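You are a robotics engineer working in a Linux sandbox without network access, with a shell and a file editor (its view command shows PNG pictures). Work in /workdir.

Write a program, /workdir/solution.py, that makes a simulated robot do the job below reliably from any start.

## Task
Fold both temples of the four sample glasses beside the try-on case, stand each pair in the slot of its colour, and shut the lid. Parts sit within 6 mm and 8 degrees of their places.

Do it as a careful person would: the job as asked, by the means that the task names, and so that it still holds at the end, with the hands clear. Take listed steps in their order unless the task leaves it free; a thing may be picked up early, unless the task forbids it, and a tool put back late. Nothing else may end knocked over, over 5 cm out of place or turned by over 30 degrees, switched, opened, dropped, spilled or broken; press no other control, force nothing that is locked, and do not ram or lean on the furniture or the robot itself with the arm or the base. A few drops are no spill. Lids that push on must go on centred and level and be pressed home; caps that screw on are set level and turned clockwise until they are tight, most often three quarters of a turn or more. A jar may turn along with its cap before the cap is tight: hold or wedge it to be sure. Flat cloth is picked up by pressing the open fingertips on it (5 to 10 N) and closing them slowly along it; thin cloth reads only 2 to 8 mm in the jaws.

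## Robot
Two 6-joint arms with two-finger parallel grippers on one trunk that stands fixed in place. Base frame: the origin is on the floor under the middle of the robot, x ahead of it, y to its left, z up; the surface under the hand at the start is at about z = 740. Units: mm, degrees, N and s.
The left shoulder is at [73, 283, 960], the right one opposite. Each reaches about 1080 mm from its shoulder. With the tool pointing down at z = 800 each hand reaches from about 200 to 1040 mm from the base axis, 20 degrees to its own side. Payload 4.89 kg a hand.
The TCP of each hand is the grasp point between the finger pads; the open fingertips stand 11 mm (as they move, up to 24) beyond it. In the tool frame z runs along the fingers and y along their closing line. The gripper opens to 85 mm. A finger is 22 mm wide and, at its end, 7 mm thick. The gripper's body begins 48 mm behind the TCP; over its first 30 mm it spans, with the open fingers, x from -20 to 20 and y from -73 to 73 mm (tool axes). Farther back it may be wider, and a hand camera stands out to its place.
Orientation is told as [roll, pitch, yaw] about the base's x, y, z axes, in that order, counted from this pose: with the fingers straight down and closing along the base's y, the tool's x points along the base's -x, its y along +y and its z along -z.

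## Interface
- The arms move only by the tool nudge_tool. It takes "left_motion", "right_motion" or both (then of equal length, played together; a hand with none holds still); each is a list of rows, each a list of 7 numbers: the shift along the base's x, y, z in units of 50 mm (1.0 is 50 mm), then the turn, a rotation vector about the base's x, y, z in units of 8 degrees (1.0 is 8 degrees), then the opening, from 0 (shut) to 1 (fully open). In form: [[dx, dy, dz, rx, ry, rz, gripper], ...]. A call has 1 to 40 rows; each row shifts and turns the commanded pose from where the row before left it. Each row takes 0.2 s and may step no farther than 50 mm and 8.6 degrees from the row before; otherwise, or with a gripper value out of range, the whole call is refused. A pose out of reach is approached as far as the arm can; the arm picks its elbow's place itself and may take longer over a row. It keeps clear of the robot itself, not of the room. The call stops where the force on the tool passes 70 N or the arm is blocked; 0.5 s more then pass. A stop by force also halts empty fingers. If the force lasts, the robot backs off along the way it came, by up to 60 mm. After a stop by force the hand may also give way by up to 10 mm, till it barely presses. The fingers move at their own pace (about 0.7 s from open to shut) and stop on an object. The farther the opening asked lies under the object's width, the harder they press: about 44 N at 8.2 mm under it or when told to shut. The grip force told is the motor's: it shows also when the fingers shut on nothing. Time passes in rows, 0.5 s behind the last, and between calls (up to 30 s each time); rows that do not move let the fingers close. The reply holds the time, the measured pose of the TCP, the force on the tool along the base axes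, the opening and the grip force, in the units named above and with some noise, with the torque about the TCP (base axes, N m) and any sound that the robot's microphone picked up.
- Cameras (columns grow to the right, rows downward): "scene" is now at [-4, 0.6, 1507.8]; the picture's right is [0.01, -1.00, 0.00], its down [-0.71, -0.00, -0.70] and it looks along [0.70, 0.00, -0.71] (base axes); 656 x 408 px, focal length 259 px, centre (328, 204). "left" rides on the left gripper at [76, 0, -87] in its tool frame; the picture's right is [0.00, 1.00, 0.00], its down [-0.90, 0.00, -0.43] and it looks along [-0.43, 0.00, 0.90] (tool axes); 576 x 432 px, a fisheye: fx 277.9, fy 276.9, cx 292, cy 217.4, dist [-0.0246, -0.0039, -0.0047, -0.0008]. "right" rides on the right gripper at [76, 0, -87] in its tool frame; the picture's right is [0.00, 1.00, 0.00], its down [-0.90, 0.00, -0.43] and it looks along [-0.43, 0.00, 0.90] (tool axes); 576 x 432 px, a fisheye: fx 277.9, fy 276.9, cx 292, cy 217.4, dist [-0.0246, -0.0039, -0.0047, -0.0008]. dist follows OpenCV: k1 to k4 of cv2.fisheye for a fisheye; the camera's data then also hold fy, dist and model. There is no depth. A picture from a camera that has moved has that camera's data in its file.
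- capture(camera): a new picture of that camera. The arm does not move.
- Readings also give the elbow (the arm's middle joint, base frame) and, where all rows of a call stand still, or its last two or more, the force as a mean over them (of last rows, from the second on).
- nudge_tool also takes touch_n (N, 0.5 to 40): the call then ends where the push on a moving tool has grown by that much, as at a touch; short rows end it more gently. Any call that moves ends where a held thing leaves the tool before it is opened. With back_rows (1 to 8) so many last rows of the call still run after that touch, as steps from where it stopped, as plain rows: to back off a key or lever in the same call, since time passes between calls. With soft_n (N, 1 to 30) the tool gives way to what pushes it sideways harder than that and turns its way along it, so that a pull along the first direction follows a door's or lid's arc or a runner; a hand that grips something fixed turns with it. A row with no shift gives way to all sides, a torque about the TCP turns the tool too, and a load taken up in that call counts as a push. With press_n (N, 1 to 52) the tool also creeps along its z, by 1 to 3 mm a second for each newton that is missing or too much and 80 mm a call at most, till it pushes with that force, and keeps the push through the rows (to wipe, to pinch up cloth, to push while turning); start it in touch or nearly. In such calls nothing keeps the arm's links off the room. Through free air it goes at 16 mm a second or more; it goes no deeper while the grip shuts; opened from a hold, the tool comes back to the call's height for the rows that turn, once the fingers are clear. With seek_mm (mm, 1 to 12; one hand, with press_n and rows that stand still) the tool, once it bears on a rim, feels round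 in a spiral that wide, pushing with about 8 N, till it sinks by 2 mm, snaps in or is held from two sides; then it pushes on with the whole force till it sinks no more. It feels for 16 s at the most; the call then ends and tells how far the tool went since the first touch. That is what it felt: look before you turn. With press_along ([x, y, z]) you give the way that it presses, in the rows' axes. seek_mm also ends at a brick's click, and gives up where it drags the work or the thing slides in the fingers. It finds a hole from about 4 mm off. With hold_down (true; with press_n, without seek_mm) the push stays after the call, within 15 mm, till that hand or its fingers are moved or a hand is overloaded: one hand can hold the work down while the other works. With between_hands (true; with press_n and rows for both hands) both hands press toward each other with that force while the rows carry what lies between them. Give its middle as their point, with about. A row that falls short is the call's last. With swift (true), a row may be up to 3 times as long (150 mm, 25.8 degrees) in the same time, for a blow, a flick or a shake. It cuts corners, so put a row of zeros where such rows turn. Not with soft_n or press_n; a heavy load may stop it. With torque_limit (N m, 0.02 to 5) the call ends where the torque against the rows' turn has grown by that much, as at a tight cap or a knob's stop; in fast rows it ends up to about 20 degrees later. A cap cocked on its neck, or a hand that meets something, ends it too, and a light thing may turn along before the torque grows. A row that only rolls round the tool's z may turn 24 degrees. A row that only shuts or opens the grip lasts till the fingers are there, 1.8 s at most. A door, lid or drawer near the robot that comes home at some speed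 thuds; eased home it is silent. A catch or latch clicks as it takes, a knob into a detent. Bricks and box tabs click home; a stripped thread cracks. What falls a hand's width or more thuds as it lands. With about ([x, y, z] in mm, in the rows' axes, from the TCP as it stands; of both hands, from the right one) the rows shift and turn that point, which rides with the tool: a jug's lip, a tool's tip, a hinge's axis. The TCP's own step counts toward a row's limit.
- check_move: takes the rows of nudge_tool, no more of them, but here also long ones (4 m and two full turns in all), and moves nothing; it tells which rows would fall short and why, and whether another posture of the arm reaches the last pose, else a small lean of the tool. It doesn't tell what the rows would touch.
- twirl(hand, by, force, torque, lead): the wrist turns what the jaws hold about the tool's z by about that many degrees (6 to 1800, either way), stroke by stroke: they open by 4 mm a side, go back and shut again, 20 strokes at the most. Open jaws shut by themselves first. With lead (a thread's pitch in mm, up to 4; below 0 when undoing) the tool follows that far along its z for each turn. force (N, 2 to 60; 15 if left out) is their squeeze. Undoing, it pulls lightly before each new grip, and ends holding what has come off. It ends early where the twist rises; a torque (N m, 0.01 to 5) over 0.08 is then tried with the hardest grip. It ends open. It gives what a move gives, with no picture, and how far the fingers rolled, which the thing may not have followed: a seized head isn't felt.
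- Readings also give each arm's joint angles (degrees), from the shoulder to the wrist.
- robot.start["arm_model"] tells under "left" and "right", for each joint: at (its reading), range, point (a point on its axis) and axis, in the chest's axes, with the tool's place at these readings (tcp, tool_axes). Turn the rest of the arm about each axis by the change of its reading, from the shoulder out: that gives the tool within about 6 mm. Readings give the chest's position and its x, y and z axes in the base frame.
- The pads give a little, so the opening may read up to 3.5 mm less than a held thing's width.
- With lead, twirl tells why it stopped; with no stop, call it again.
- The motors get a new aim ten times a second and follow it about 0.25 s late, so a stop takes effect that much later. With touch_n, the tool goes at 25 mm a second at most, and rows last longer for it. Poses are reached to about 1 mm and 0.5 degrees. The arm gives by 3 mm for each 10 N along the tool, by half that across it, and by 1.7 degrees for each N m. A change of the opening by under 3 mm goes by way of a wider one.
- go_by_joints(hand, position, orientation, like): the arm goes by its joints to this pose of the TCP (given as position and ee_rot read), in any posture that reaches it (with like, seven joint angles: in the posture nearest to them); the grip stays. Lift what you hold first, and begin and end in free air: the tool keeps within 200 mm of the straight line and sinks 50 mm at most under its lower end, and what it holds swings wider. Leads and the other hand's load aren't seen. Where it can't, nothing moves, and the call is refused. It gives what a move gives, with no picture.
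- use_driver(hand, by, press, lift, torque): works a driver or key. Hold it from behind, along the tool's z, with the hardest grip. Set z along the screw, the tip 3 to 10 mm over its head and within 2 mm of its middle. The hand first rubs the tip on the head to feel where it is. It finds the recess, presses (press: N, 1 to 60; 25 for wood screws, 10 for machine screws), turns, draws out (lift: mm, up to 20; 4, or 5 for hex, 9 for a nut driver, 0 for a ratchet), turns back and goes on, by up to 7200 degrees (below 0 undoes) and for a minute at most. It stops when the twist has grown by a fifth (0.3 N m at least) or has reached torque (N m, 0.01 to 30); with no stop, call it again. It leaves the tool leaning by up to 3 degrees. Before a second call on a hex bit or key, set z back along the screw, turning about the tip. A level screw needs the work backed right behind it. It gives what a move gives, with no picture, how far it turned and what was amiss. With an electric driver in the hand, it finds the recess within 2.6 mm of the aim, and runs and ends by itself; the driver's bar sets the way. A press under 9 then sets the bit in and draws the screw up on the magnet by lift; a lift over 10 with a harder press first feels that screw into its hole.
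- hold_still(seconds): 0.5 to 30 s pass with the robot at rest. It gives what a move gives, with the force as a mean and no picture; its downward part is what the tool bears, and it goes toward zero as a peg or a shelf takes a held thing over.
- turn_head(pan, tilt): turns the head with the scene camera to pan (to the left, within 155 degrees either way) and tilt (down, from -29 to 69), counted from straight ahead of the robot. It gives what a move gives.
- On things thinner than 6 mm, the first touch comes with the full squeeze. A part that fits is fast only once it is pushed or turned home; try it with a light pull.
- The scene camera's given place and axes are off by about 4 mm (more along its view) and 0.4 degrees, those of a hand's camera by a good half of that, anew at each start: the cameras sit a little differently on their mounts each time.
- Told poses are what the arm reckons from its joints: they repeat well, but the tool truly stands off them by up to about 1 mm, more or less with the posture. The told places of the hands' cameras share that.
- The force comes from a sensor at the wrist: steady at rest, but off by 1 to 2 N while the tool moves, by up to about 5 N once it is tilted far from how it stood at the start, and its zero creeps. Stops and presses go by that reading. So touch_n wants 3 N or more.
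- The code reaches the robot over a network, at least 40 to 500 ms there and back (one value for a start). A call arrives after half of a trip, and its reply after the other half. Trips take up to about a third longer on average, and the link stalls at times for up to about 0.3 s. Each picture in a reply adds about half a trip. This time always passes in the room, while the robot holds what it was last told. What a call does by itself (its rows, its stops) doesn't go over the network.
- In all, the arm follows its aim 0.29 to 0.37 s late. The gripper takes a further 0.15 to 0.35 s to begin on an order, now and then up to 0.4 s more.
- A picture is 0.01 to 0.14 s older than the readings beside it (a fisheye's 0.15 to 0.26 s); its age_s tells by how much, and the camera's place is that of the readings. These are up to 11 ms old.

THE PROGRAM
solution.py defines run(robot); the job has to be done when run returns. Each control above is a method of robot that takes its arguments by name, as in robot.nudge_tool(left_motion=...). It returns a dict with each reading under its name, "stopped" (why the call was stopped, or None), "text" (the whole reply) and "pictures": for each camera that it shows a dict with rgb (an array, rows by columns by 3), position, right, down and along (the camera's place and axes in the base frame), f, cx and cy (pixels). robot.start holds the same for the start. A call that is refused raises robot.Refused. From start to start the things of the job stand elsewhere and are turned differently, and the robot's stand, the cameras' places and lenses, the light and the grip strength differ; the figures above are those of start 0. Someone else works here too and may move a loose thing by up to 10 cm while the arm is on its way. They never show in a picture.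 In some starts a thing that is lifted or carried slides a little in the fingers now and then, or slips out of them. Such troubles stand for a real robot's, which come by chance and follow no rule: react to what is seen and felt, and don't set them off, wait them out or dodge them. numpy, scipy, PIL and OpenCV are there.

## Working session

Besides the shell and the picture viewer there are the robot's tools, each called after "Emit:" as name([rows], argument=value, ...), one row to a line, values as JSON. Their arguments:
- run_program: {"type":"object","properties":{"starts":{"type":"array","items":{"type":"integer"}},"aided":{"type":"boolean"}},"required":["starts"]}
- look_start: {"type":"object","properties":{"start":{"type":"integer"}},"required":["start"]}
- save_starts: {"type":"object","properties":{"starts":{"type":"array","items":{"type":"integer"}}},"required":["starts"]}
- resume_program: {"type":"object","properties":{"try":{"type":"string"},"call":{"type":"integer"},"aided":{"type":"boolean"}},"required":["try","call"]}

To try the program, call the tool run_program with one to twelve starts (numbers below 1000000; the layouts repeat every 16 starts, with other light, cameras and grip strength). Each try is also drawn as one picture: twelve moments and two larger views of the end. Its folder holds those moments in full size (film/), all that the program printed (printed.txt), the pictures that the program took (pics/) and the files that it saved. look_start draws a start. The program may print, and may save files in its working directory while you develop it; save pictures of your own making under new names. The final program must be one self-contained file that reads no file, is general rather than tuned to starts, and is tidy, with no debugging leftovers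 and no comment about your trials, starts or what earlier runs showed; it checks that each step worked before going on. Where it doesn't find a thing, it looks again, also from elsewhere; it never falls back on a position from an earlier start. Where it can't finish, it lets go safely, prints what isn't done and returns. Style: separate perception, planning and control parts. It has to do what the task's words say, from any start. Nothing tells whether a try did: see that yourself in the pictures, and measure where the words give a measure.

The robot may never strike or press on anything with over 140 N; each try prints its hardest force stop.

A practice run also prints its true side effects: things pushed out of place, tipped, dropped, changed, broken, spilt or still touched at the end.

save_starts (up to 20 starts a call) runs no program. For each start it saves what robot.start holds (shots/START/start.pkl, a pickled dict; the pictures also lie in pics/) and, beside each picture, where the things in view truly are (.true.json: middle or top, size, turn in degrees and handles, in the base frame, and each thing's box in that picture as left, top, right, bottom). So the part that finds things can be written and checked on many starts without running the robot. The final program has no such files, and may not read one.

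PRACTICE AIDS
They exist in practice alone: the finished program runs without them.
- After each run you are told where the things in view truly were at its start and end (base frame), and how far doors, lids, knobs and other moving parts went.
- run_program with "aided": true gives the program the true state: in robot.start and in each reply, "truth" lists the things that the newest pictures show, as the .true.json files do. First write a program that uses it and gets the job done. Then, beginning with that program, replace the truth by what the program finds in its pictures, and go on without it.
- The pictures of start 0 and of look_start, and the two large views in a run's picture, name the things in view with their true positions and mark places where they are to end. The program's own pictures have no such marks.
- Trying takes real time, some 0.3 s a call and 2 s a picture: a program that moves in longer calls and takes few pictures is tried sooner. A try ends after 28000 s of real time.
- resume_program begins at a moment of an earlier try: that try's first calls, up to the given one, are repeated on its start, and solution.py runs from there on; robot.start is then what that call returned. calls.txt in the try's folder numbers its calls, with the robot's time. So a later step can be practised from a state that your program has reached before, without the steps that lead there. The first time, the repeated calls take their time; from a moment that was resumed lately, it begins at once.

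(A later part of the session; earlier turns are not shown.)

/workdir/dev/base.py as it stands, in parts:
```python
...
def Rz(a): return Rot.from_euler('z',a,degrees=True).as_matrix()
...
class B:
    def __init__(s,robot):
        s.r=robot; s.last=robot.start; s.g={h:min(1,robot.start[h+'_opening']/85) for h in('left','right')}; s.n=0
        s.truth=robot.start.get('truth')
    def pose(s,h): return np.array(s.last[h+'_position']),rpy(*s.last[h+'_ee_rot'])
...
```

Emit:
run_program(starts=[1], aided=true)

```text
start 1: the program crashed; ended at 3 s after 2 calls; force stops 0; side effects: none; picture: runs/003_start1/film.png
truly, at the start (base frame, mm): try-on case middle [680.0, 58.0, 753.0], turned -73.0 degrees; sample glasses middle [831.0, -146.0, 758.0], turned -155.0 degrees; sample glasses middle [591.0, 273.0, 758.0], turned -35.0 degrees; sample glasses middle [606.0, -160.0, 758.0], turned -163.0 degrees; sample glasses middle [862.0, 206.0, 758.0], turned 0.0 degrees; yellow right temple middle [689.0, 291.0, 747.0], turned to -0.0 degrees (shut 0.0, open 89.0); purple left temple middle [792.0, 278.0, 747.0], turned to 0.0 degrees (shut 0.0, open 89.0); try-on case lid middle [816.0, 99.0, 842.0], turned to 112.0 degrees (shut 0.0, open 112.0); yellow left temple middle [574.0, 371.0, 747.0], turned to -0.0 degrees (shut 0.0, open 89.0); teal right temple middle [561.0, -250.0, 747.0], turned to 0.0 degrees (shut 0.0, open 89.0); purple right temple middle [932.0, 278.0, 747.0], turned to 0.0 degrees (shut 0.0, open 89.0); eye shade middle [747.0, 500.0, 747.0], turned -90.0 degrees; teal left temple middle [694.0, -208.0, 747.0], turned to 0.0 degrees (shut 0.0, open 89.0); thumb nut middle [577.0, 485.0, 747.0], turned -90.0 degrees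; eyepiece middle [752.0, 575.0, 756.0], turned -90.0 degrees; telescope bridge middle [614.0, 565.0, 753.0], turned -90.0 degrees
truly, at the end (base frame, mm): try-on case middle [680.0, 58.0, 753.0], turned -73.0 degrees; sample glasses middle [831.0, -146.0, 758.0], turned -155.0 degrees; sample glasses middle [591.0, 273.0, 758.0], turned -35.0 degrees; sample glasses middle [606.0, -160.0, 758.0], turned -163.0 degrees; sample glasses middle [862.0, 206.0, 758.0], turned 0.0 degrees; yellow right temple middle [689.0, 291.0, 747.0], turned to -0.0 degrees (shut 0.0, open 89.0); yellow left temple middle [574.0, 371.0, 747.0], turned to -0.0 degrees (shut 0.0, open 89.0); purple left temple middle [792.0, 278.0, 747.0], turned to 0.0 degrees (shut 0.0, open 89.0); thumb nut middle [577.0, 485.0, 747.0], turned -90.0 degrees; eye shade middle [747.0, 500.0, 747.0], turned -90.0 degrees; try-on case lid middle [816.0, 99.0, 842.0], turned to 112.0 degrees (shut 0.0, open 112.0); telescope bridge middle [614.0, 565.0, 753.0], turned -90.0 degrees; teal right temple middle [561.0, -250.0, 747.0], turned to 0.0 degrees (shut 0.0, open 89.0); purple right temple middle [932.0, 278.0, 747.0], turned to 0.0 degrees (shut 0.0, open 89.0); eyepiece middle [752.0, 575.0, 756.0], turned -90.0 degrees; teal left temple middle [694.0, -208.0, 747.0], turned to 0.0 degrees (shut 0.0, open 89.0)
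truly, parts that move: yellow right temple turns from 0 (shut) to 89 (open) degrees: -0 at the start, -0 to -0 on the way, -0 at the end; purple left temple turns from 0 (shut) to 89 (open) degrees: 0 at the start, 0 to 0 on the way, 0 at the end; try-on case lid turns from 0 (shut) to 112 (open) degrees: 112 at the start, 112 to 112 on the way, 112 at the end; yellow left temple turns from 0 (shut) to 89 (open) degrees: -0 at the start, -0 to -0 on the way, -0 at the end; teal right temple turns from 0 (shut) to 89 (open) degrees: 0 at the start, 0 to 0 on the way, 0 at the end; purple right temple turns from 0 (shut) to 89 (open) degrees: 0 at the start, 0 to 0 on the way, 0 at the end; teal left temple turns from 0 (shut) to 89 (open) degrees: 0 at the start, 0 to 0 on the way, 0 at the end
[680.0, 58.0, 753.0], 'size': [196.0, 176.0, 26.0], 'yaw': -73.0, 'tilt': 0, 'foot_top_z': [740.0, 766.0]}, {'name': 'sample glasses', 'centre': [831.0, -146.0, 758.0], 'size': [142.0, 16.0, 37.0], 'yaw': -155.0, 'tilt': 0, 'foot_top_z': [740.0, 777.0]}, {'name': 'sample glasses', 'centre': [591.0, 273.0, 758.0], 'size': [142.0, 16.0, 37.0], 'yaw': -35.0, 'tilt': 0, 'foot_top_z': [740.0, 777.0]}, {'name': 'sample glasses', 'centre': [606.0, -160.0, 758.0], 'size': [142.0, 16.0, 37.0], 'yaw': -163.0, 'tilt': 0, 'foot_top_z': [740.0, 777.0]}, {'name': 'sample g
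left 2.4 [645.3, 296.2, 868.8] [0.1, 25.6, -35.1] F [1.2, 0.4, 0.6] T [-0.05, 0.18, 0.04] o 85.3 0.0 J [4.2, 34.9, 0.0, 82.9, 95.6, 102.8, -28.3] None []
clock: 2.4
left_position: [645.3, 296.2, 868.8]
left_ee_rot: [0.1, 25.6, -35.1]
left_wrist_force: [1.2, 0.4, 0.6]
left_wrist_torque: [-0.05, 0.18, 0.04]
left_opening: 85.3
left_grasp_force: 0.0
left_joint angles: [4.2, 34.9, 0.0, 82.9, 95.6, 102.8, -28.3]
left_elbow: [301.9, 395.0, 1308.0]
right_position: [545.4, -129.6, 1029.6]
right_ee_rot: [0.0, -0.1, 0.0]
right_wrist_force: [0.5, 0.3, -0.6]
right_wrist_torque: [-0.05, 0.06, 0.0]
right_opening: 85.3
right_grasp_force: 0.1
right_joint angles: [17.2, 9.8, 0.0, 96.1, 105.9, 90.0, 17.1]
right_elbow: [127.1, -392.0, 1379.1]
left joints allow a turn about the tool's z of: [140.0, -200.0]
chest position: [0.2, 0.1, 959.9]
chest axes: [[1.0, 0.0, -0.0001], [0.0, 1.0, 0.0], [0.0001, 0.0, 1.0]]
head pan, tilt: [-1.5, 48.1]
dict_keys(['stopped', 'text', 'clock', 'left_position', 'left_ee_rot', 'left_wrist_force', 'left_wrist_torque', 'left_opening', 'left_grasp_force', 'left_joint angles', 'left_elbow', 'right_position', 'right_ee_rot', 'right_wrist_force', 'right_wrist_torque', 'right_opening', 'right_grasp_force', 'right_joint angles', 'right_elbow', "left joints allow a turn about the tool's z of", 'chest position', 'chest axes', 'head pan, tilt', 'truth', 'pictures'])
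Traceback (most recent call last):
  File "solution.py", line 57, in run
    p0,Rc=b.pose('left')
          ~~~~~~^^^^^^^^
  File "solution.py", line 12, in pose
    def pose(s,h): return np.array(s.last[h+'_position']),rpy(*s.last[h+'_ee_rot'])
                                   ~~~~~~^^^^^^^^^^^^^^^
KeyError: 'left_position'
```

```bash
cd /workdir && python3 - <<'E'
s=open('solution.py').read()
s=s.replace("        s.last=r\n","        if 'left_position' in r: s.last=r\n")
open('solution.py','w').write(s)
s=open('dev/base.py').read()
s=s.replace("        s.last=r\n","        if 'left_position' in r: s.last=r\n")
open('dev/base.py','w').write(s)
E
ls runs/003_start1 runs/003_start1/*; cat runs/003_start1/calls.txt
```

```text
runs/003_start1/calls.txt
runs/003_start1/cap001_left.pkl
runs/003_start1/film.png
runs/003_start1/printed.txt
runs/003_start1/solution.py

runs/003_start1:
calls.txt
cap001_left.pkl
film
film.png
pics
printed.txt
solution.py

runs/003_start1/film:
00_0s.png
01_0s.png
02_0s.png
03_0s.png
04_0s.png
05_0s.png
06_3s.png
07_3s.png
08_3s.png
09_3s.png
10_3s.png
11_3s.png

runs/003_start1/pics:
000_left.json
000_left.png
000_right.json
000_right.png
000_scene.json
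000_scene.png
002_left.json
002_left.png
1 2.4 s nudge_tool
2 2.6 s capture
```

Emit:
run_program(starts=[1], aided=true)

```text
start 1: the program ran to its end; ended at 45 s after 28 calls; force stops 0; side effects: none; picture: runs/004_start1/film.png
truly, at the start (base frame, mm): try-on case middle [680.0, 58.0, 753.0], turned -73.0 degrees; sample glasses middle [831.0, -146.0, 758.0], turned -155.0 degrees; sample glasses middle [591.0, 273.0, 758.0], turned -35.0 degrees; sample glasses middle [606.0, -160.0, 758.0], turned -163.0 degrees; sample glasses middle [862.0, 206.0, 758.0], turned 0.0 degrees; yellow right temple middle [689.0, 291.0, 747.0], turned to -0.0 degrees (shut 0.0, open 89.0); purple left temple middle [792.0, 278.0, 747.0], turned to 0.0 degrees (shut 0.0, open 89.0); try-on case lid middle [816.0, 99.0, 842.0], turned to 112.0 degrees (shut 0.0, open 112.0); yellow left temple middle [574.0, 371.0, 747.0], turned to -0.0 degrees (shut 0.0, open 89.0); teal right temple middle [561.0, -250.0, 747.0], turned to 0.0 degrees (shut 0.0, open 89.0); purple right temple middle [932.0, 278.0, 747.0], turned to 0.0 degrees (shut 0.0, open 89.0); eye shade middle [747.0, 500.0, 747.0], turned -90.0 degrees; teal left temple middle [694.0, -208.0, 747.0], turned to 0.0 degrees (shut 0.0, open 89.0); thumb nut middle [577.0, 485.0, 747.0], turned -90.0 degrees; eyepiece middle [752.0, 575.0, 756.0], turned -90.0 degrees; telescope bridge middle [614.0, 565.0, 753.0], turned -90.0 degrees
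truly, at the end (base frame, mm): try-on case middle [680.0, 58.0, 753.0], turned -73.0 degrees; sample glasses middle [831.0, -146.0, 758.0], turned -155.0 degrees; sample glasses middle [591.0, 273.0, 758.0], turned -35.0 degrees; sample glasses middle [606.0, -160.0, 758.0], turned -163.0 degrees; sample glasses middle [862.0, 206.0, 758.0], turned 0.0 degrees; try-on case lid middle [816.0, 99.0, 842.0], turned to 112.0 degrees (shut 0.0, open 112.0); red left temple middle [925.0, -182.0, 747.0], turned to 0.0 degrees (shut 0.0, open 89.0); yellow left temple middle [574.0, 371.0, 747.0], turned to -0.0 degrees (shut 0.0, open 89.0); teal left temple middle [694.0, -208.0, 747.0], turned to 0.0 degrees (shut 0.0, open 89.0); red right temple middle [797.0, -240.0, 747.0], turned to 0.0 degrees (shut 0.0, open 89.0); yellow right temple middle [689.0, 291.0, 747.0], turned to -0.0 degrees (shut 0.0, open 89.0); purple left temple middle [792.0, 278.0, 747.0], turned to 0.0 degrees (shut 0.0, open 89.0); thumb nut middle [577.0, 485.0, 747.0], turned -90.0 degrees; purple right temple middle [932.0, 278.0, 747.0], turned to 0.0 degrees (shut 0.0, open 89.0); telescope bridge middle [614.0, 565.0, 753.0], turned -90.0 degrees; eye shade middle [747.0, 500.0, 747.0], turned -90.0 degrees
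truly, parts that move: yellow right temple turns from 0 (shut) to 89 (open) degrees: -0 at the start, -0 to -0 on the way, -0 at the end; purple left temple turns from 0 (shut) to 89 (open) degrees: 0 at the start, 0 to 0 on the way, 0 at the end; try-on case lid turns from 0 (shut) to 112 (open) degrees: 112 at the start, 112 to 112 on the way, 112 at the end; yellow left temple turns from 0 (shut) to 89 (open) degrees: -0 at the start, -0 to -0 on the way, -0 at the end; teal right temple turns from 0 (shut) to 89 (open) degrees: 0 at the start, 0 to 0 on the way, 0 at the end; purple right temple turns from 0 (shut) to 89 (open) degrees: 0 at the start, 0 to 0 on the way, 0 at the end; teal left temple turns from 0 (shut) to 89 (open) degrees: 0 at the start, 0 to 0 on the way, 0 at the end; red right temple turns from 0 (shut) to 89 (open) degrees: 0 at the start, 0 to 0 on the way, 0 at the end
0, 'tilt': 0, 'foot_top_z': [740.0, 777.0]}, {'name': 'sample glasses', 'centre': [606.0, -160.0, 758.0], 'size': [142.0, 16.0, 37.0], 'yaw': -163.0, 'tilt': 0, 'foot_top_z': [740.0, 777.0]}, {'name': 'sample glasses', 'centre': [862.0, 206.0, 758.0], 'size': [142.0, 16.0, 37.0], 'yaw': 0.0, 'tilt': 0, 'foot_top_z': [740.0, 777.0]}, {'name': 'try-on case lid', 'centre': [816.0, 99.0, 842.0], 'handles': [[841.0, 106.0, 933.0]], 'moves': 'turns', 'axis': [-0.29, 0.96, 0.0], 'pivot': [765.0, 83.0, 766.0], 'now': 112.0, 'shut_open': [0.0, 112.0]}, {'name': 'red left temple', 'centre': [925.0, -182.0, 747.0], 'handles': [[929.0, -190.0, 744.0]], 'moves': 'turns', 'axis': [0.0, 0.0, -1.0], 'pivot': [895.0, -124.0, 745.0], 'now': 0.0, 'shut_open': [0.0, 89.0]}, {'name': 'yellow left temple', 'centre': [574.0, 371.0, 747.0], 'handles': [[579.0, 379.0, 744.0]], 'moves': 'turns', 'axis':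 [0.0, 0.0, -1.0], 'pivot': [540.0, 316.0, 745.0], 'now': -0.0, 'shut_open': [0.0, 89.0]}, {'name': 'teal left temple', 'centre': [694.0, -208.0, 747.0], 'handles': [[698.0, -216.0, 744.0]], 'moves': 'turns', 'axis': [0.0, 0.0, -1.0], 'pivot': [672.0, -147.0, 745.0], 'now': 0.0, 'shut_open': [0.0, 89.0]}, {'name': 'red right temple', 'centre': [797.0, -240.0, 747.0], 'handles': [[800.0, -249.0, 744.0]], 'moves': 'turns', 'axis': [0.0, 0.0, 1.0], 'pivot': [773.0, -180.0, 745.0], 'now': 0.0, 'shut_open': [0.0, 89.0]}, {'name': 'yellow right temple', 'centre': [689.0, 291.0, 747.0], 'handles': [[695.0, 298.0, 744.0]], 'moves': 'turns', 'axis': [0.0, 0.0, 1.0], 'pivot': [650.0, 240.0, 745.0], 'now': -0.0, 'shut_open': [0.0, 89.0]}, {'name': 'purple left temple', 'centre': [792.0, 278.0, 747.0], 'handles': [[791.0, 287.0, 744.0]], 'moves': 'turns', 'axis': [0.0, 0.0, -1.0], 'pivot': [795.0, 213.0, 745.0], 'now': 0.0, 'shut_open': [0.0, 89.0]}, {'name': 'thumb nut', 'centre': [577.0, 485.0, 747.0], 'size': [30.0, 29.0, 15.0], 'yaw': -90.0, 'tilt': 0, 'foot_top_z': [740.0, 755.0]}, {'name': 'purple right temple', 'centre': [932.0, 278.0, 747.0], 'handles': [[933.0, 286.0, 744.0]], 'moves': 'turns', 'axis': [0.0, 0.0, 1.0], 'pivot': [929.0, 212.0, 745.0], 'now': 0.0, 'shut_open': [0.0, 89.0]}, {'name': 'telescope bridge', 'centre': [614.0, 565.0, 753.0], 'size': [72.0, 119.0, 26.0], 'yaw': -90.0, 'tilt': 0, 'foot_top_z': [740.0, 766.0]}, {'name': 'eye shade', 'centre': [747.0, 500.0, 747.0], 'size': [36.0, 34.0, 15.0], 'yaw': -90.0, 'tilt': 0, 'foot_top_z': [740.0, 755.0]}], 'pictures': {}}
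```

```bash
cd /workdir; cut -c1-330 runs/004_start1/printed.txt | grep -v '^left_\|^right_' | tail -42; ls runs/004_start1/pics/*.png
cat > tile.py <<'E'
import sys,cv2,numpy as np
out=sys.argv[1];cols=int(sys.argv[2]);sc=float(sys.argv[3]);ims=[]
for f in sys.argv[4:]:
    im=cv2.imread(f); im=cv2.resize(im,None,fx=sc,fy=sc,interpolation=cv2.INTER_CUBIC if sc>1 else cv2.INTER_AREA)
    cv2.putText(im,f.split('/')[-1][:-4],(4,14),0,0.5,(0,255,0),1); ims.append(im)
h=max(i.shape[0] for i in ims);w=max(i.shape[1] for i in ims)
ims=[cv2.copyMakeBorder(i,0,h-i.shape[0],0,w-i.shape[1],0) for i in ims]
while len(ims)%cols: ims.append(np.zeros_like(ims[0]))
cv2.imwrite(out,np.vstack([np.hstack(ims[i:i+cols]) for i in range(0,len(ims),cols)]))
E
python3 tile.py pics/a.png 3 1.1 $(ls runs/004_start1/pics/*left.png | tail -n +3); python3 tile.py pics/b.png 3 1.1 $(ls runs/004_start1/pics/*right.png | tail -n +2)
```

```text
<class 'list'> [{'name': 'try-on case', 'centre': [680.0, 58.0, 753.0], 'size': [196.0, 176.0, 26.0], 'yaw': -73.0, 'tilt': 0, 'foot_top_z': [740.0, 766.0]}, {'name': 'sample glasses', 'centre': [831.0, -146.0, 758.0], 'size': [142.0, 16.0, 37.0], 'yaw': -155.0, 'tilt': 0, 'foot_top_z': [740.0, 777.0]}, {'name': 'sample glasses'
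left 2.4 [645.4, 296.2, 868.6] [0.1, 25.8, -35.1] F [1.4, 0.5, 0.6] T [-0.08, 0.19, 0.04] o 85.3 0.0 J [4.3, 35.1, 0.0, 82.8, 95.3, 102.9, -28.2] None []
clock: 2.4
left joints allow a turn about the tool's z of: [140.0, -200.0]
chest position: [0.2, 0.1, 959.9]
chest axes: [[1.0, 0.0, -0.0001], [0.0, 1.0, 0.0], [0.0001, 0.0, 1.0]]
head pan, tilt: [-1.5, 48.1]
dict_keys(['stopped', 'text', 'clock', 'left_position', 'left_ee_rot', 'left_wrist_force', 'left_wrist_torque', 'left_opening', 'left_grasp_force', 'left_joint angles', 'left_elbow', 'right_position', 'right_ee_rot', 'right_wrist_force', 'right_wrist_torque', 'right_opening', 'right_grasp_force', 'right_joint angles', 'right_elb
left 4.6 [644.9, 296.2, 809.8] [-0.2, 25.2, -35.1] F [1.4, 0.7, 0.8] T [-0.1, 0.18, 0.06] o 85.3 0.1 J [4.1, 38.9, 0.0, 86.0, 102.8, 102.5, -28.5] None []
left 7.9 [625.8, 310.2, 810.1] [0.1, 0.7, -35.0] F [0.0, 0.5, 0.2] T [-0.06, 0.01, 0.0] o 85.3 0.0 J [-2.2, 27.2, 0.0, 109.5, 136.1, 90.5, -37.2] None []
left 12.7 [589.7, 270.5, 816.8] [-0.2, -4.5, 55.0] F [0.0, 0.2, 0.5] T [-0.04, -0.01, 0.01] o 85.3 0.0 J [3.4, 23.5, 0.0, 115.5, 141.6, 93.8, 58.3] None []
left 15.7 [555.6, 222.8, 820.9] [-0.1, -34.5, 55.1] F [-1.4, 0.2, 0.9] T [-0.11, -0.16, -0.1] o 85.3 0.0 J [21.7, 27.4, 0.0, 120.7, 157.1, 123.5, 74.0] None []
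left 20.4 [586.8, 267.6, 900.2] [-7.3, -24.4, 169.1] F [1.2, 0.2, 0.8] T [-0.03, 0.15, 0.02] o 85.3 0.1 J [6.2, 27.4, 0.0, 89.6, 93.3, 99.3, 175.6] None []
left 22.0 [586.7, 269.8, 899.9] [-6.8, -24.3, 169.3] F [1.3, 0.6, 1.0] T [-0.07, 0.18, 0.04] o 85.3 0.1 J [5.7, 27.3, 0.0, 89.8, 93.4, 98.8, 175.4] None []
left 27.7 [561.1, 328.9, 1049.0] [0.1, 0.0, 0.0] F [0.2, 0.3, 0.1] T [-0.05, 0.03, -0.01] o 85.3 0.0 J [-4.9, 1.5, 0.0, 102.4, 103.9, 90.1, -4.9] None []
right 30.4 [681.1, 57.8, 931.8] [0.2, 15.6, 16.9] F [-0.3, -0.8, -0.2] T [0.12, -0.01, -0.06] o 85.3 0.1 J [26.8, 54.5, 0.0, 37.8, 76.9, 87.1, 9.5] None []
right 32.6 [678.9, 58.2, 854.1] [-0.2, 5.6, 16.9] F [-0.2, 0.1, 0.5] T [0.01, -0.04, -0.01] o 85.3 0.1 J [27.6, 49.7, 0.0, 59.7, 103.9, 89.2, 10.6] None []
right 35.4 [742.5, 76.7, 906.0] [0.0, -29.6, 17.2] F [0.3, 0.7, -0.4] T [-0.13, 0.01, -0.02] o 85.3 0.1 J [28.5, 43.8, 0.0, 76.6, 149.5, 95.6, 9.9] None []
right 38.9 [677.1, -4.3, 865.6] [-0.2, -19.5, 87.1] F [-0.2, 0.6, 0.1] T [-0.1, -0.05, -0.01] o 85.3 0.1 J [17.6, 37.4, 0.0, 86.1, 130.8, 71.9, -68.2] None []
right 41.4 [809.4, 10.6, 947.4] [0.1, -19.8, 107.0] F [0.2, -0.5, -0.7] T [0.09, 0.05, -0.02] o 85.3 0.0 J [15.4, 55.1, 0.0, 38.9, 93.3, 70.2, -91.7] None []
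clock: 43.0
chest position: [0.1, 0.1, 959.9]
chest axes: [[1.0, 0.0, 0.0], [0.0, 1.0, 0.0], [0.0, 0.0, 1.0]]
head pan, tilt: [0.0, 44.9]
clock: 44.2
chest position: [0.1, 0.1, 959.9]
chest axes: [[1.0, 0.0, 0.0], [0.0, 1.0, 0.0], [0.0, 0.0, 1.0]]
head pan, tilt: [0.0, 44.9]
{'stopped': None, 'text': 'right hand would fall short: row 1, 2 (row 1: joint 3 at its end (1 is at the shoulder); short by 446.0 mm and 0.0 degrees; no clear posture reaches the last pose from here)', 'right hand would fall short': 'row 1, 2 (row 1: joint 3 at its end (1 is at the shoulder); short by 446.0 mm and 0.0 degrees; 
runs/004_start1/pics/000_left.png
runs/004_start1/pics/000_right.png
runs/004_start1/pics/000_scene.png
runs/004_start1/pics/002_left.png
runs/004_start1/pics/004_left.png
runs/004_start1/pics/007_left.png
runs/004_start1/pics/009_left.png
runs/004_start1/pics/012_left.png
runs/004_start1/pics/015_left.png
runs/004_start1/pics/017_left.png
runs/004_start1/pics/021_right.png
runs/004_start1/pics/023_right.png
runs/004_start1/pics/026_right.png
runs/004_start1/pics/029_right.png
runs/004_start1/pics/031_right.png
```

View /workdir/pics/a.png

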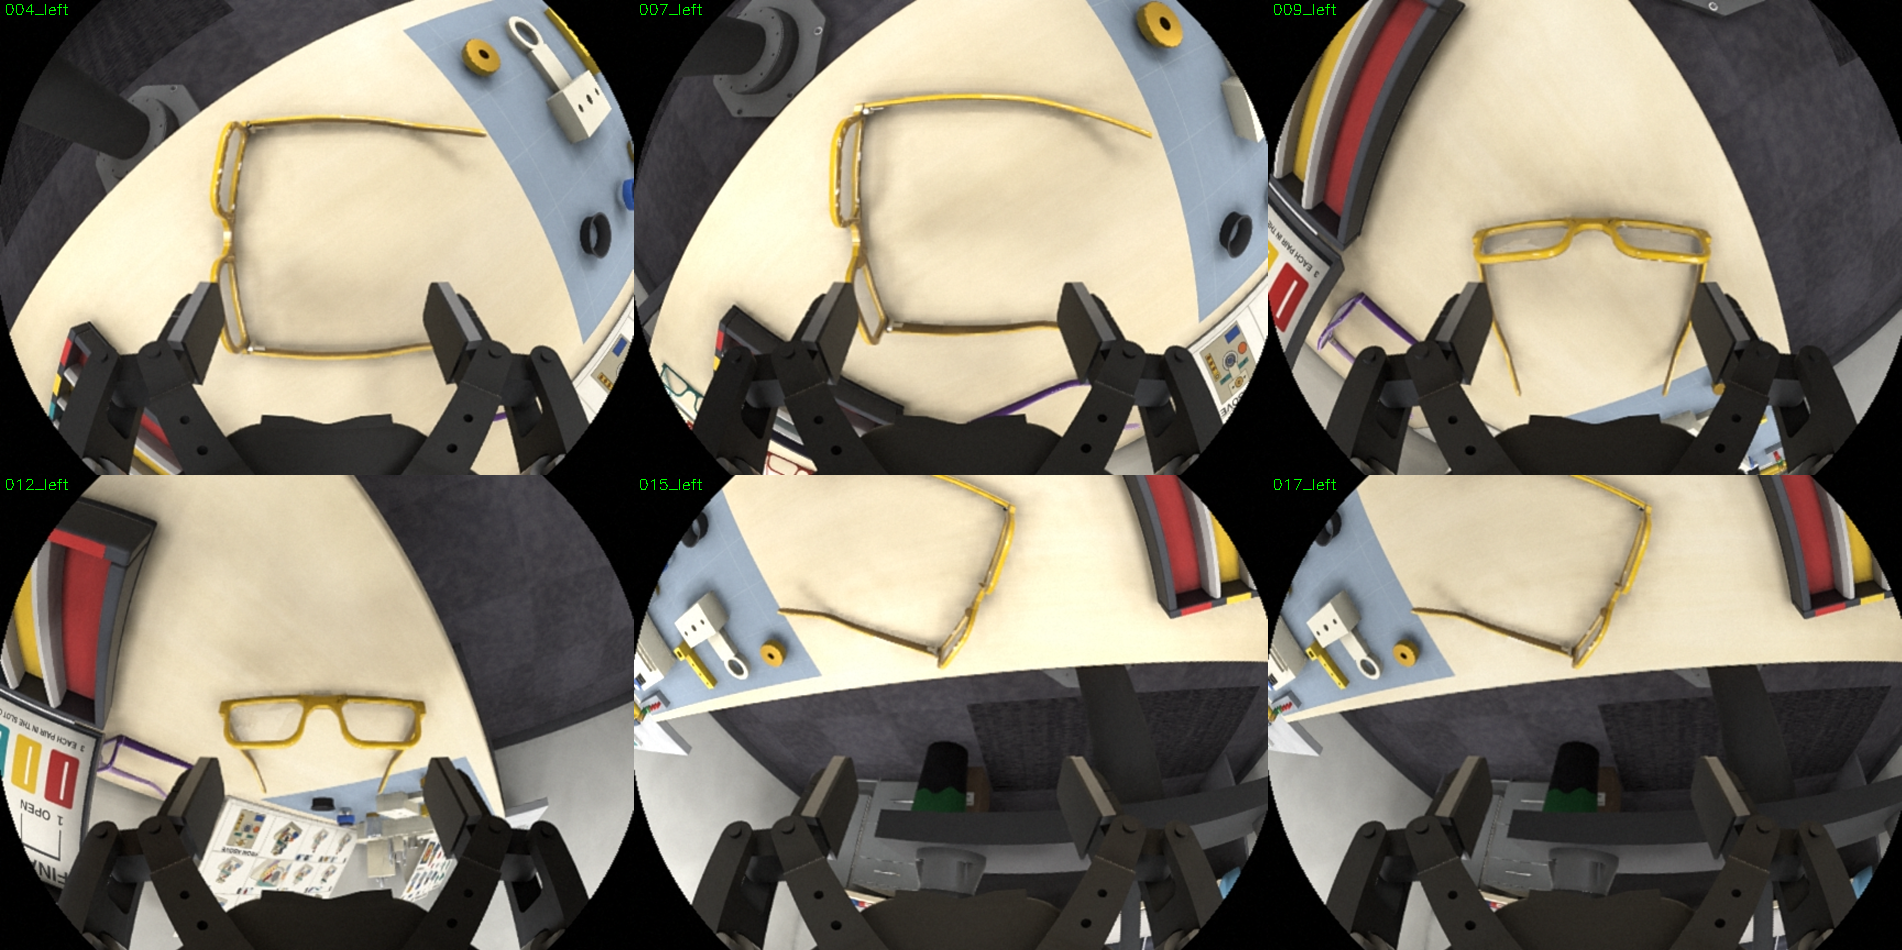

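View /workdir/pics/b.png

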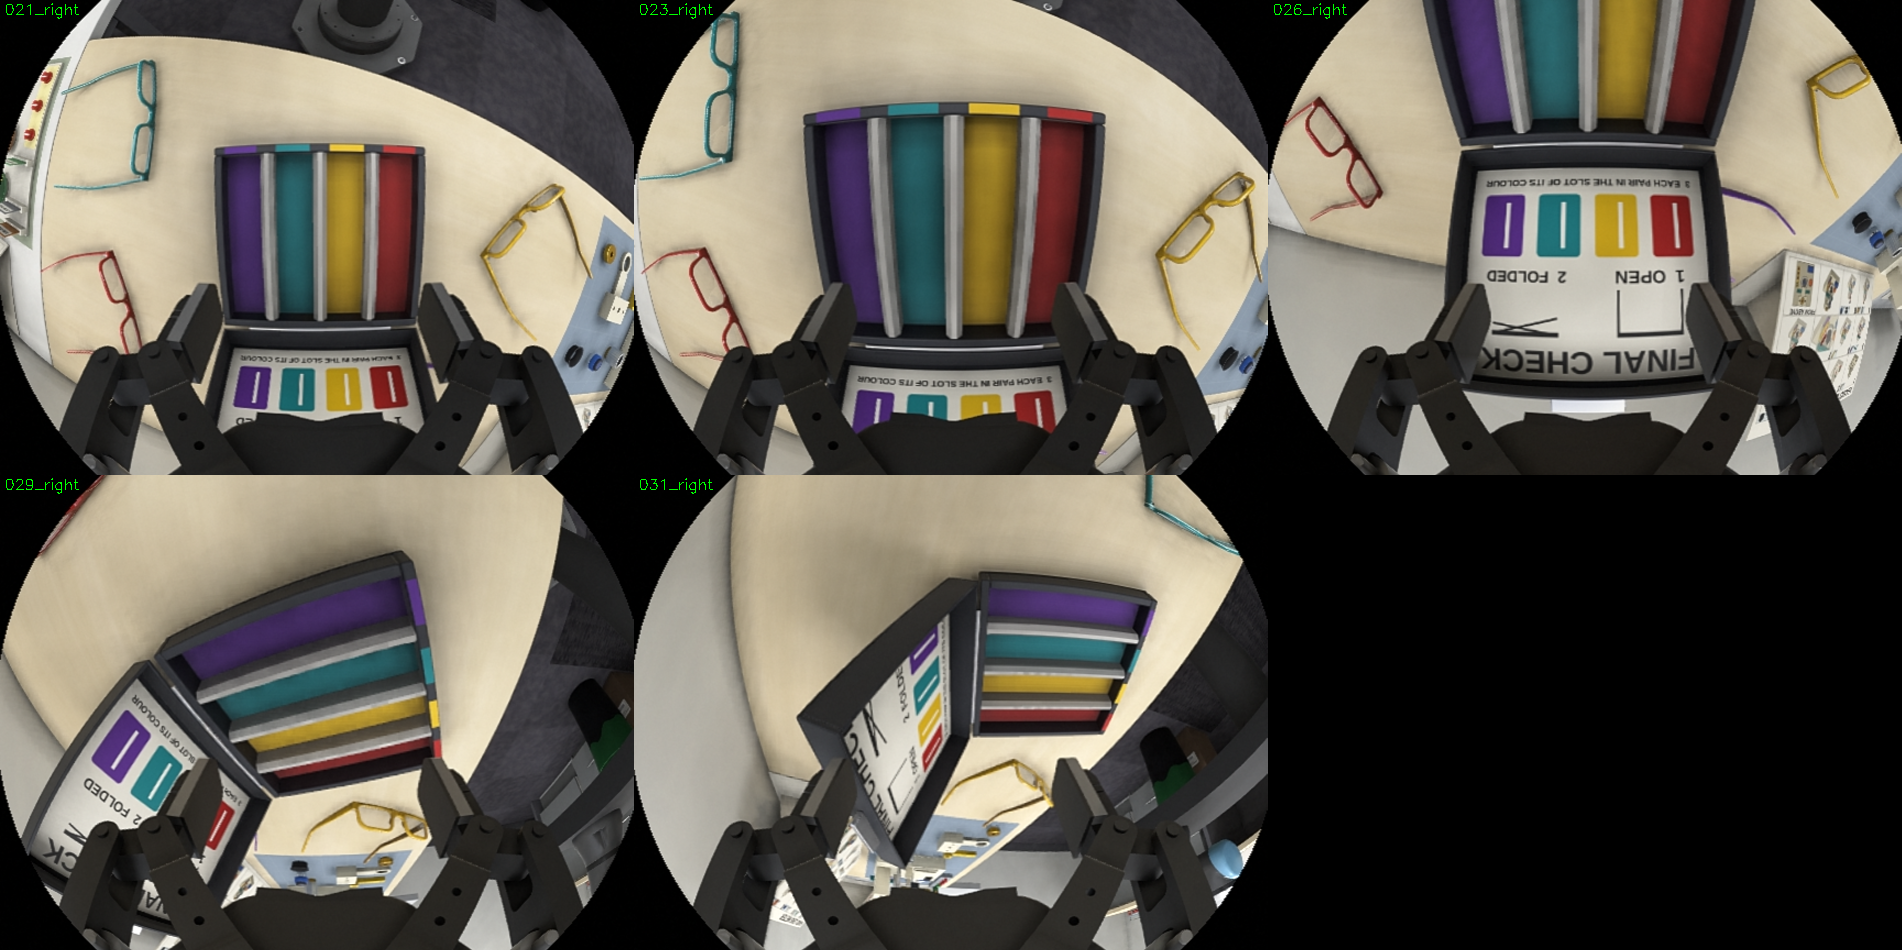

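```bash
cd /workdir; cat > dev/cam.py <<'E'
import numpy as np, cv2, json, pickle
class Cam:
    def __init__(s,p):
        s.rgb=p['rgb']; s.pos=np.array(p['position'],float)
        s.R=np.array([p['right'],p['down'],p['along']],float)
        s.f=np.array([p['f'],p.get('fy',p['f'])]); s.c=np.array([p['cx'],p['cy']]); s.k=p.get('dist') if p.get('model')=='fisheye' else None
    def proj(s,X):
        d=(np.asarray(X,float)-s.pos)@s.R.T
        if s.k is None: return d[...,:2]/d[...,2:]*s.f+s.c
        r=np.hypot(d[...,0],d[...,1])+1e-9; t=np.arctan2(r,d[...,2]); k=s.k; t2=t*t
        td=t*(1+t2*(k[0]+t2*(k[1]+t2*(k[2]+t2*k[3]))))
        td=np.where(t>1.35,10,td)
        return d[...,:2]*(td/r)[...,None]*s.f+s.c
    def ray(s,uv):
        m=(np.asarray(uv,float)-s.c)/s.f
        if s.k is None: d=np.concatenate([m,np.ones_like(m[...,:1])],-1)
        else:
            td=np.linalg.norm(m,axis=-1)+1e-9; t=td.copy(); k=s.k
            for _ in range(20): t2=t*t; t=td/(1+t2*(k[0]+t2*(k[1]+t2*(k[2]+t2*k[3]))))
            d=np.concatenate([m*(np.sin(t)/td)[...,None],np.cos(t)[...,None]],-1)
        d=d@s.R; return d/np.linalg.norm(d,axis=-1,keepdims=True)
    def plane(s,o,u,v,ur,vr,res,grid=10):
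        a=np.arange(ur[0],ur[1],res);b=np.arange(vr[1],vr[0],-res)
        X=np.array(o)+a[None,:,None]*np.array(u)+b[:,None,None]*np.array(v)
        m=s.proj(X).astype(np.float32)
        im=cv2.remap(s.rgb,m[...,0],m[...,1],cv2.INTER_CUBIC)
        if grid:
            ov=im.copy()
            for x in range(int(np.ceil(ur[0]/grid)*grid),int(ur[1]),grid):
                c=int(round((x-ur[0])/res)); cv2.line(ov,(c,0),(c,im.shape[0]),(0,160,255),1)
            for y in range(int(np.ceil(vr[0]/grid)*grid),int(vr[1]),grid):
                c=int(round((vr[1]-y)/res)); cv2.line(ov,(0,c),(im.shape[1],c),(0,160,255),1)
            im=cv2.addWeighted(im,0.7,ov,0.3,0)
            for x in range(int(np.ceil(ur[0]/grid)*grid),int(ur[1]),grid): cv2.putText(im,str(x),(int((x-ur[0])/res)-8,10),0,0.33,(0,200,0),1)
            for y in range(int(np.ceil(vr[0]/grid)*grid),int(vr[1]),grid): cv2.putText(im,str(y),(0,int((vr[1]-y)/res)+3),0,0.33,(0,200,0),1)
        return im
def load(f):
    p=json.load(open(f[:-4]+'.json')); p['rgb']=cv2.imread(f)[:,:,::-1].copy(); return Cam(p)
def save(f,im): cv2.imwrite(f,np.ascontiguousarray(im[:,:,::-1]))
E
cat > t1.py <<'E'
import sys; sys.path.insert(0,'dev')
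from cam import *; from base import *
d='runs/004_start1/pics/'
R=Rz(-34.7);o=np.array([591,273,740.]); u,v,w=R.T
a=load(d+'004_left.png').plane(o+5*w,u,v,(-90,90),(-25,150),0.25)
b=load(d+'007_left.png').plane(o+5*w,u,v,(-90,90),(-25,150),0.25)
c=load(d+'012_left.png').plane(o-4*v,u,w,(-90,90),(-10,55),0.125)
e=load(d+'007_left.png').plane(o+67*u,v,w,(-20,160),(-10,55),0.125)
save('pics/a.png',np.vstack([np.hstack([a,b]),c]))
R=Rz(-73);o=np.array([680,58,740.]); u,v,w=R.T
a=load(d+'023_right.png').plane(o+26*w,u,v,(-110,110),(-100,110),0.25)
b=load(d+'023_right.png').plane(o+4*w,u,v,(-110,110),(-100,110),0.25)
save('pics/b.png',np.hstack([a,b]))
E
python3 t1.py
```

```text
(no output)
```

View /workdir/pics/a.png

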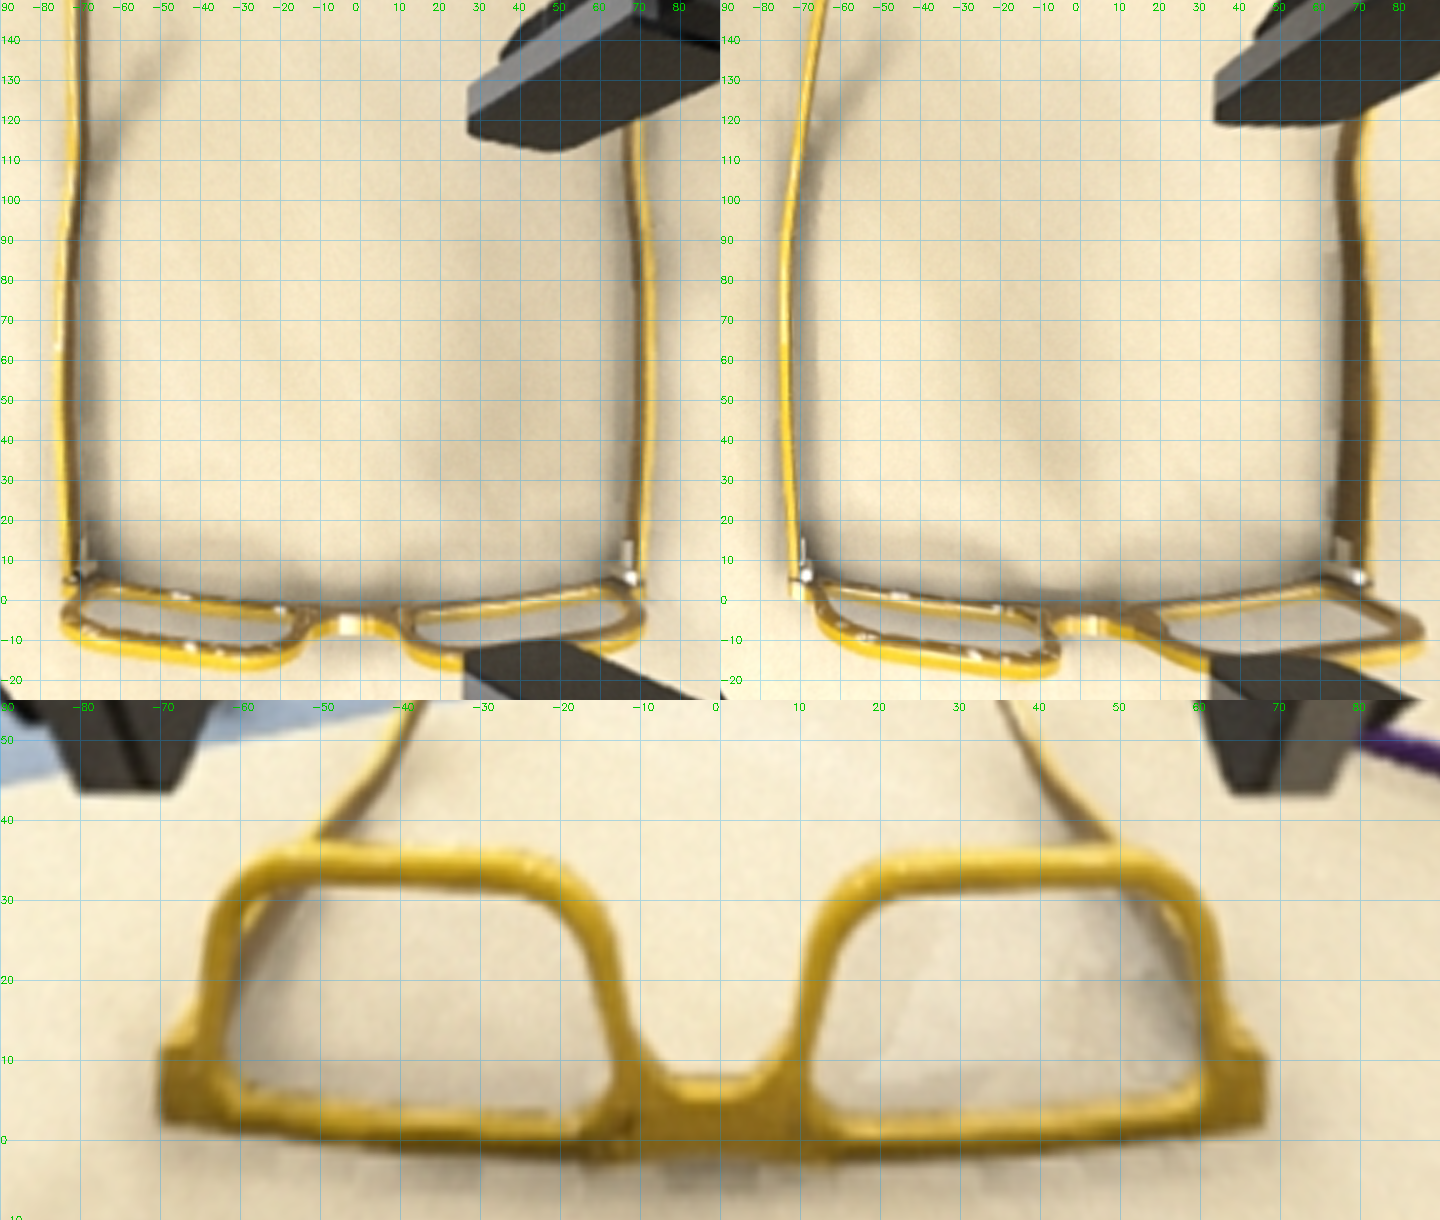

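View /workdir/pics/b.png

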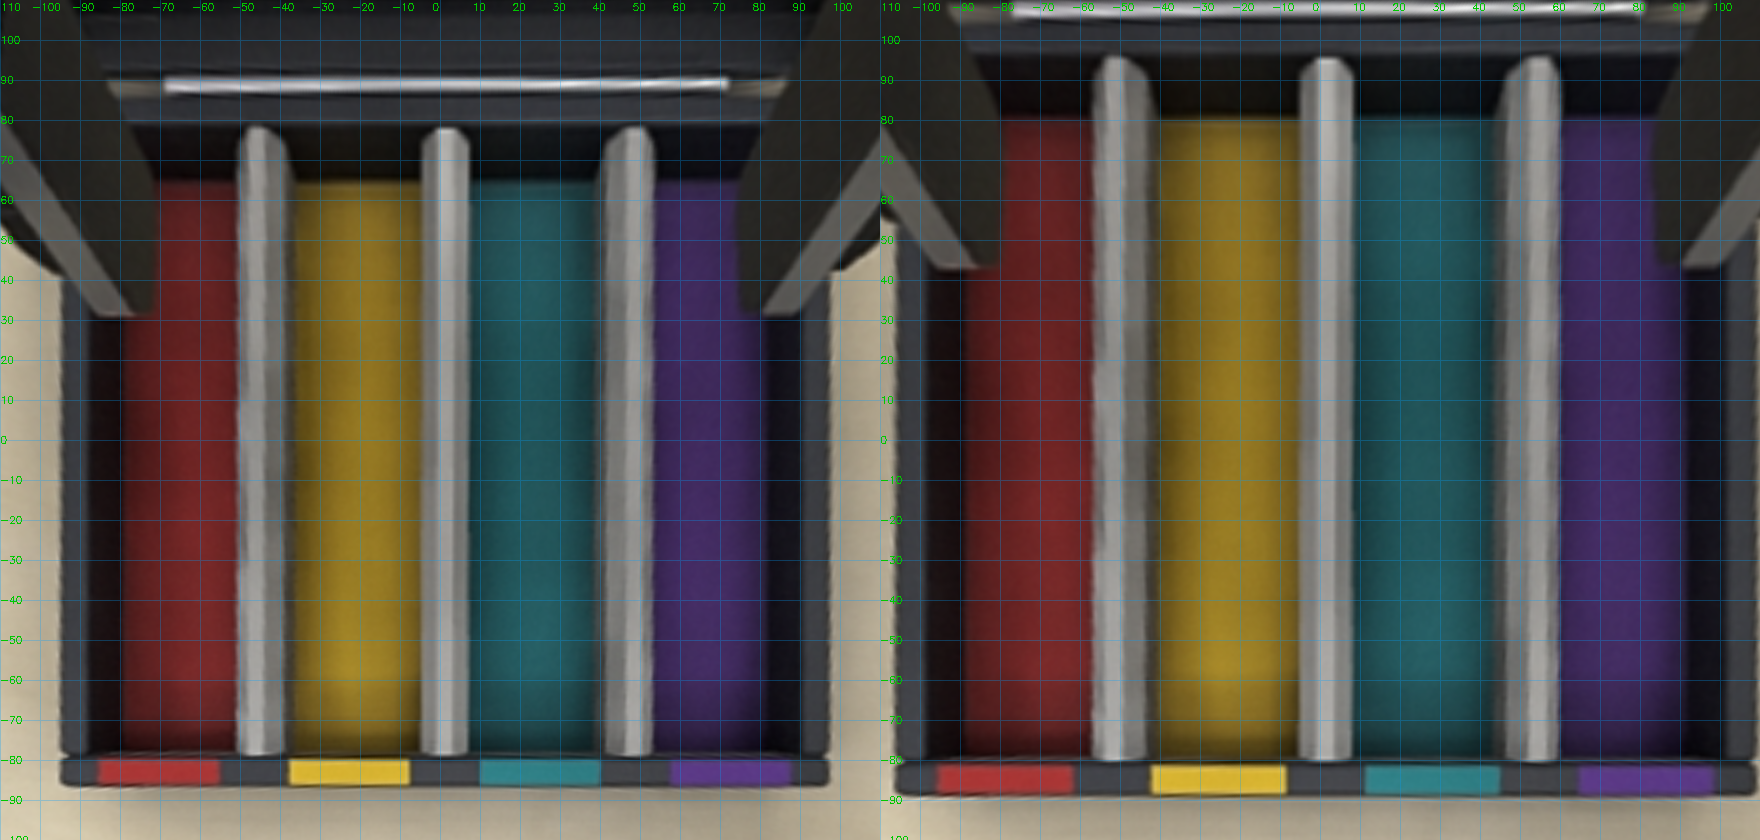

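```bash
cd /workdir; cat > t2.py <<'E'
import sys; sys.path.insert(0,'dev')
from cam import *; from base import *
d='runs/004_start1/pics/'
R=Rz(-34.7);o=np.array([591,273,740.])
C={n:load(d+f'{n}_left.png') for n in ['002','004','007','009','012','015']}
C['021']=load(d+'021_right.png');C['023']=load(d+'023_right.png')
for n,c in C.items(): print(n,((c.pos-o)@R).round(1))
# space carving with yellow-ness
def yel(im):
    im=im.astype(float); return np.clip(((im[...,0]-im[...,2])/(im[...,0]+10)-0.3)/0.2,0,1).astype(np.float32)
xs=np.arange(-80,80,.5);ys=np.arange(-15,160,.5);zs=np.arange(-3,45,.5)
acc=np.zeros((len(zs),len(ys),len(xs)),np.float32);cnt=acc.copy()
for n in ['002','004','007','009','012','015']:
    c=C[n];Y=cv2.dilate(yel(c.rgb),np.ones((2,2)));dark=cv2.dilate((c.rgb.max(2)<110).astype(np.float32)*(Y<.1),np.ones((1,1)))
    for i,z in enumerate(zs):
        X=np.stack([*np.meshgrid(xs,ys),np.full((len(ys),len(xs)),z)],-1)@R.T+o
        m=c.proj(X).astype(np.float32)
        v=1-cv2.remap(dark.astype(np.float32),m[...,0],m[...,1],1,borderValue=1)
        acc[i]+=cv2.remap(yel(c.rgb),m[...,0],m[...,1],1)*v;cnt[i]+=v
S=(acc/(cnt+.7))**3
def show(a,xr,yr):
    im=cv2.resize((a/a.max()*255).astype(np.uint8)[::-1],None,fx=2.5,fy=2.5);im=cv2.cvtColor(im,cv2.COLOR_GRAY2RGB);ov=im.copy()
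    for x in range(-80,170,10):
        c=int((x-xr[0])*5);cv2.line(ov,(c,0),(c,2000),(0,160,255));cv2.putText(im,str(x),(c-8,10),0,.35,(0,255,0))
        c=int((yr[-1]-x)*5);cv2.line(ov,(0,c),(2000,c),(0,160,255));cv2.putText(im,str(x),(0,c),0,.35,(0,255,0))
    return cv2.addWeighted(im,.75,ov,.25,0)
a=show(S.max(0),xs,ys);b=show(S[:,:,:150].max(2),ys,zs);b2=show(S[:,:,170:].max(2),ys,zs);c=show(S[:,:50].max(1),xs,zs)
out=np.zeros((a.shape[0],a.shape[1]+b.shape[1],3),np.uint8);out[:,:a.shape[1]]=a
for i,k in enumerate([b,b2,c]): out[i*260:i*260+k.shape[0],a.shape[1]:a.shape[1]+k.shape[1]]=k
save('pics/a.png',out)
E
python3 t2.py
```

```text
002 [  0.5  50.6 239.9]
004 [ -0.9  50.8 181. ]
007 [-67.6  51.2 158.2]
009 [ -1.2 -84.7 157.6]
012 [  -1.6 -172.8  109.9]
015 [ 99.2  25.7 207.6]
021 [ 167.1 -164.   295.8]
023 [ 153.2 -178.3  207.8]
```

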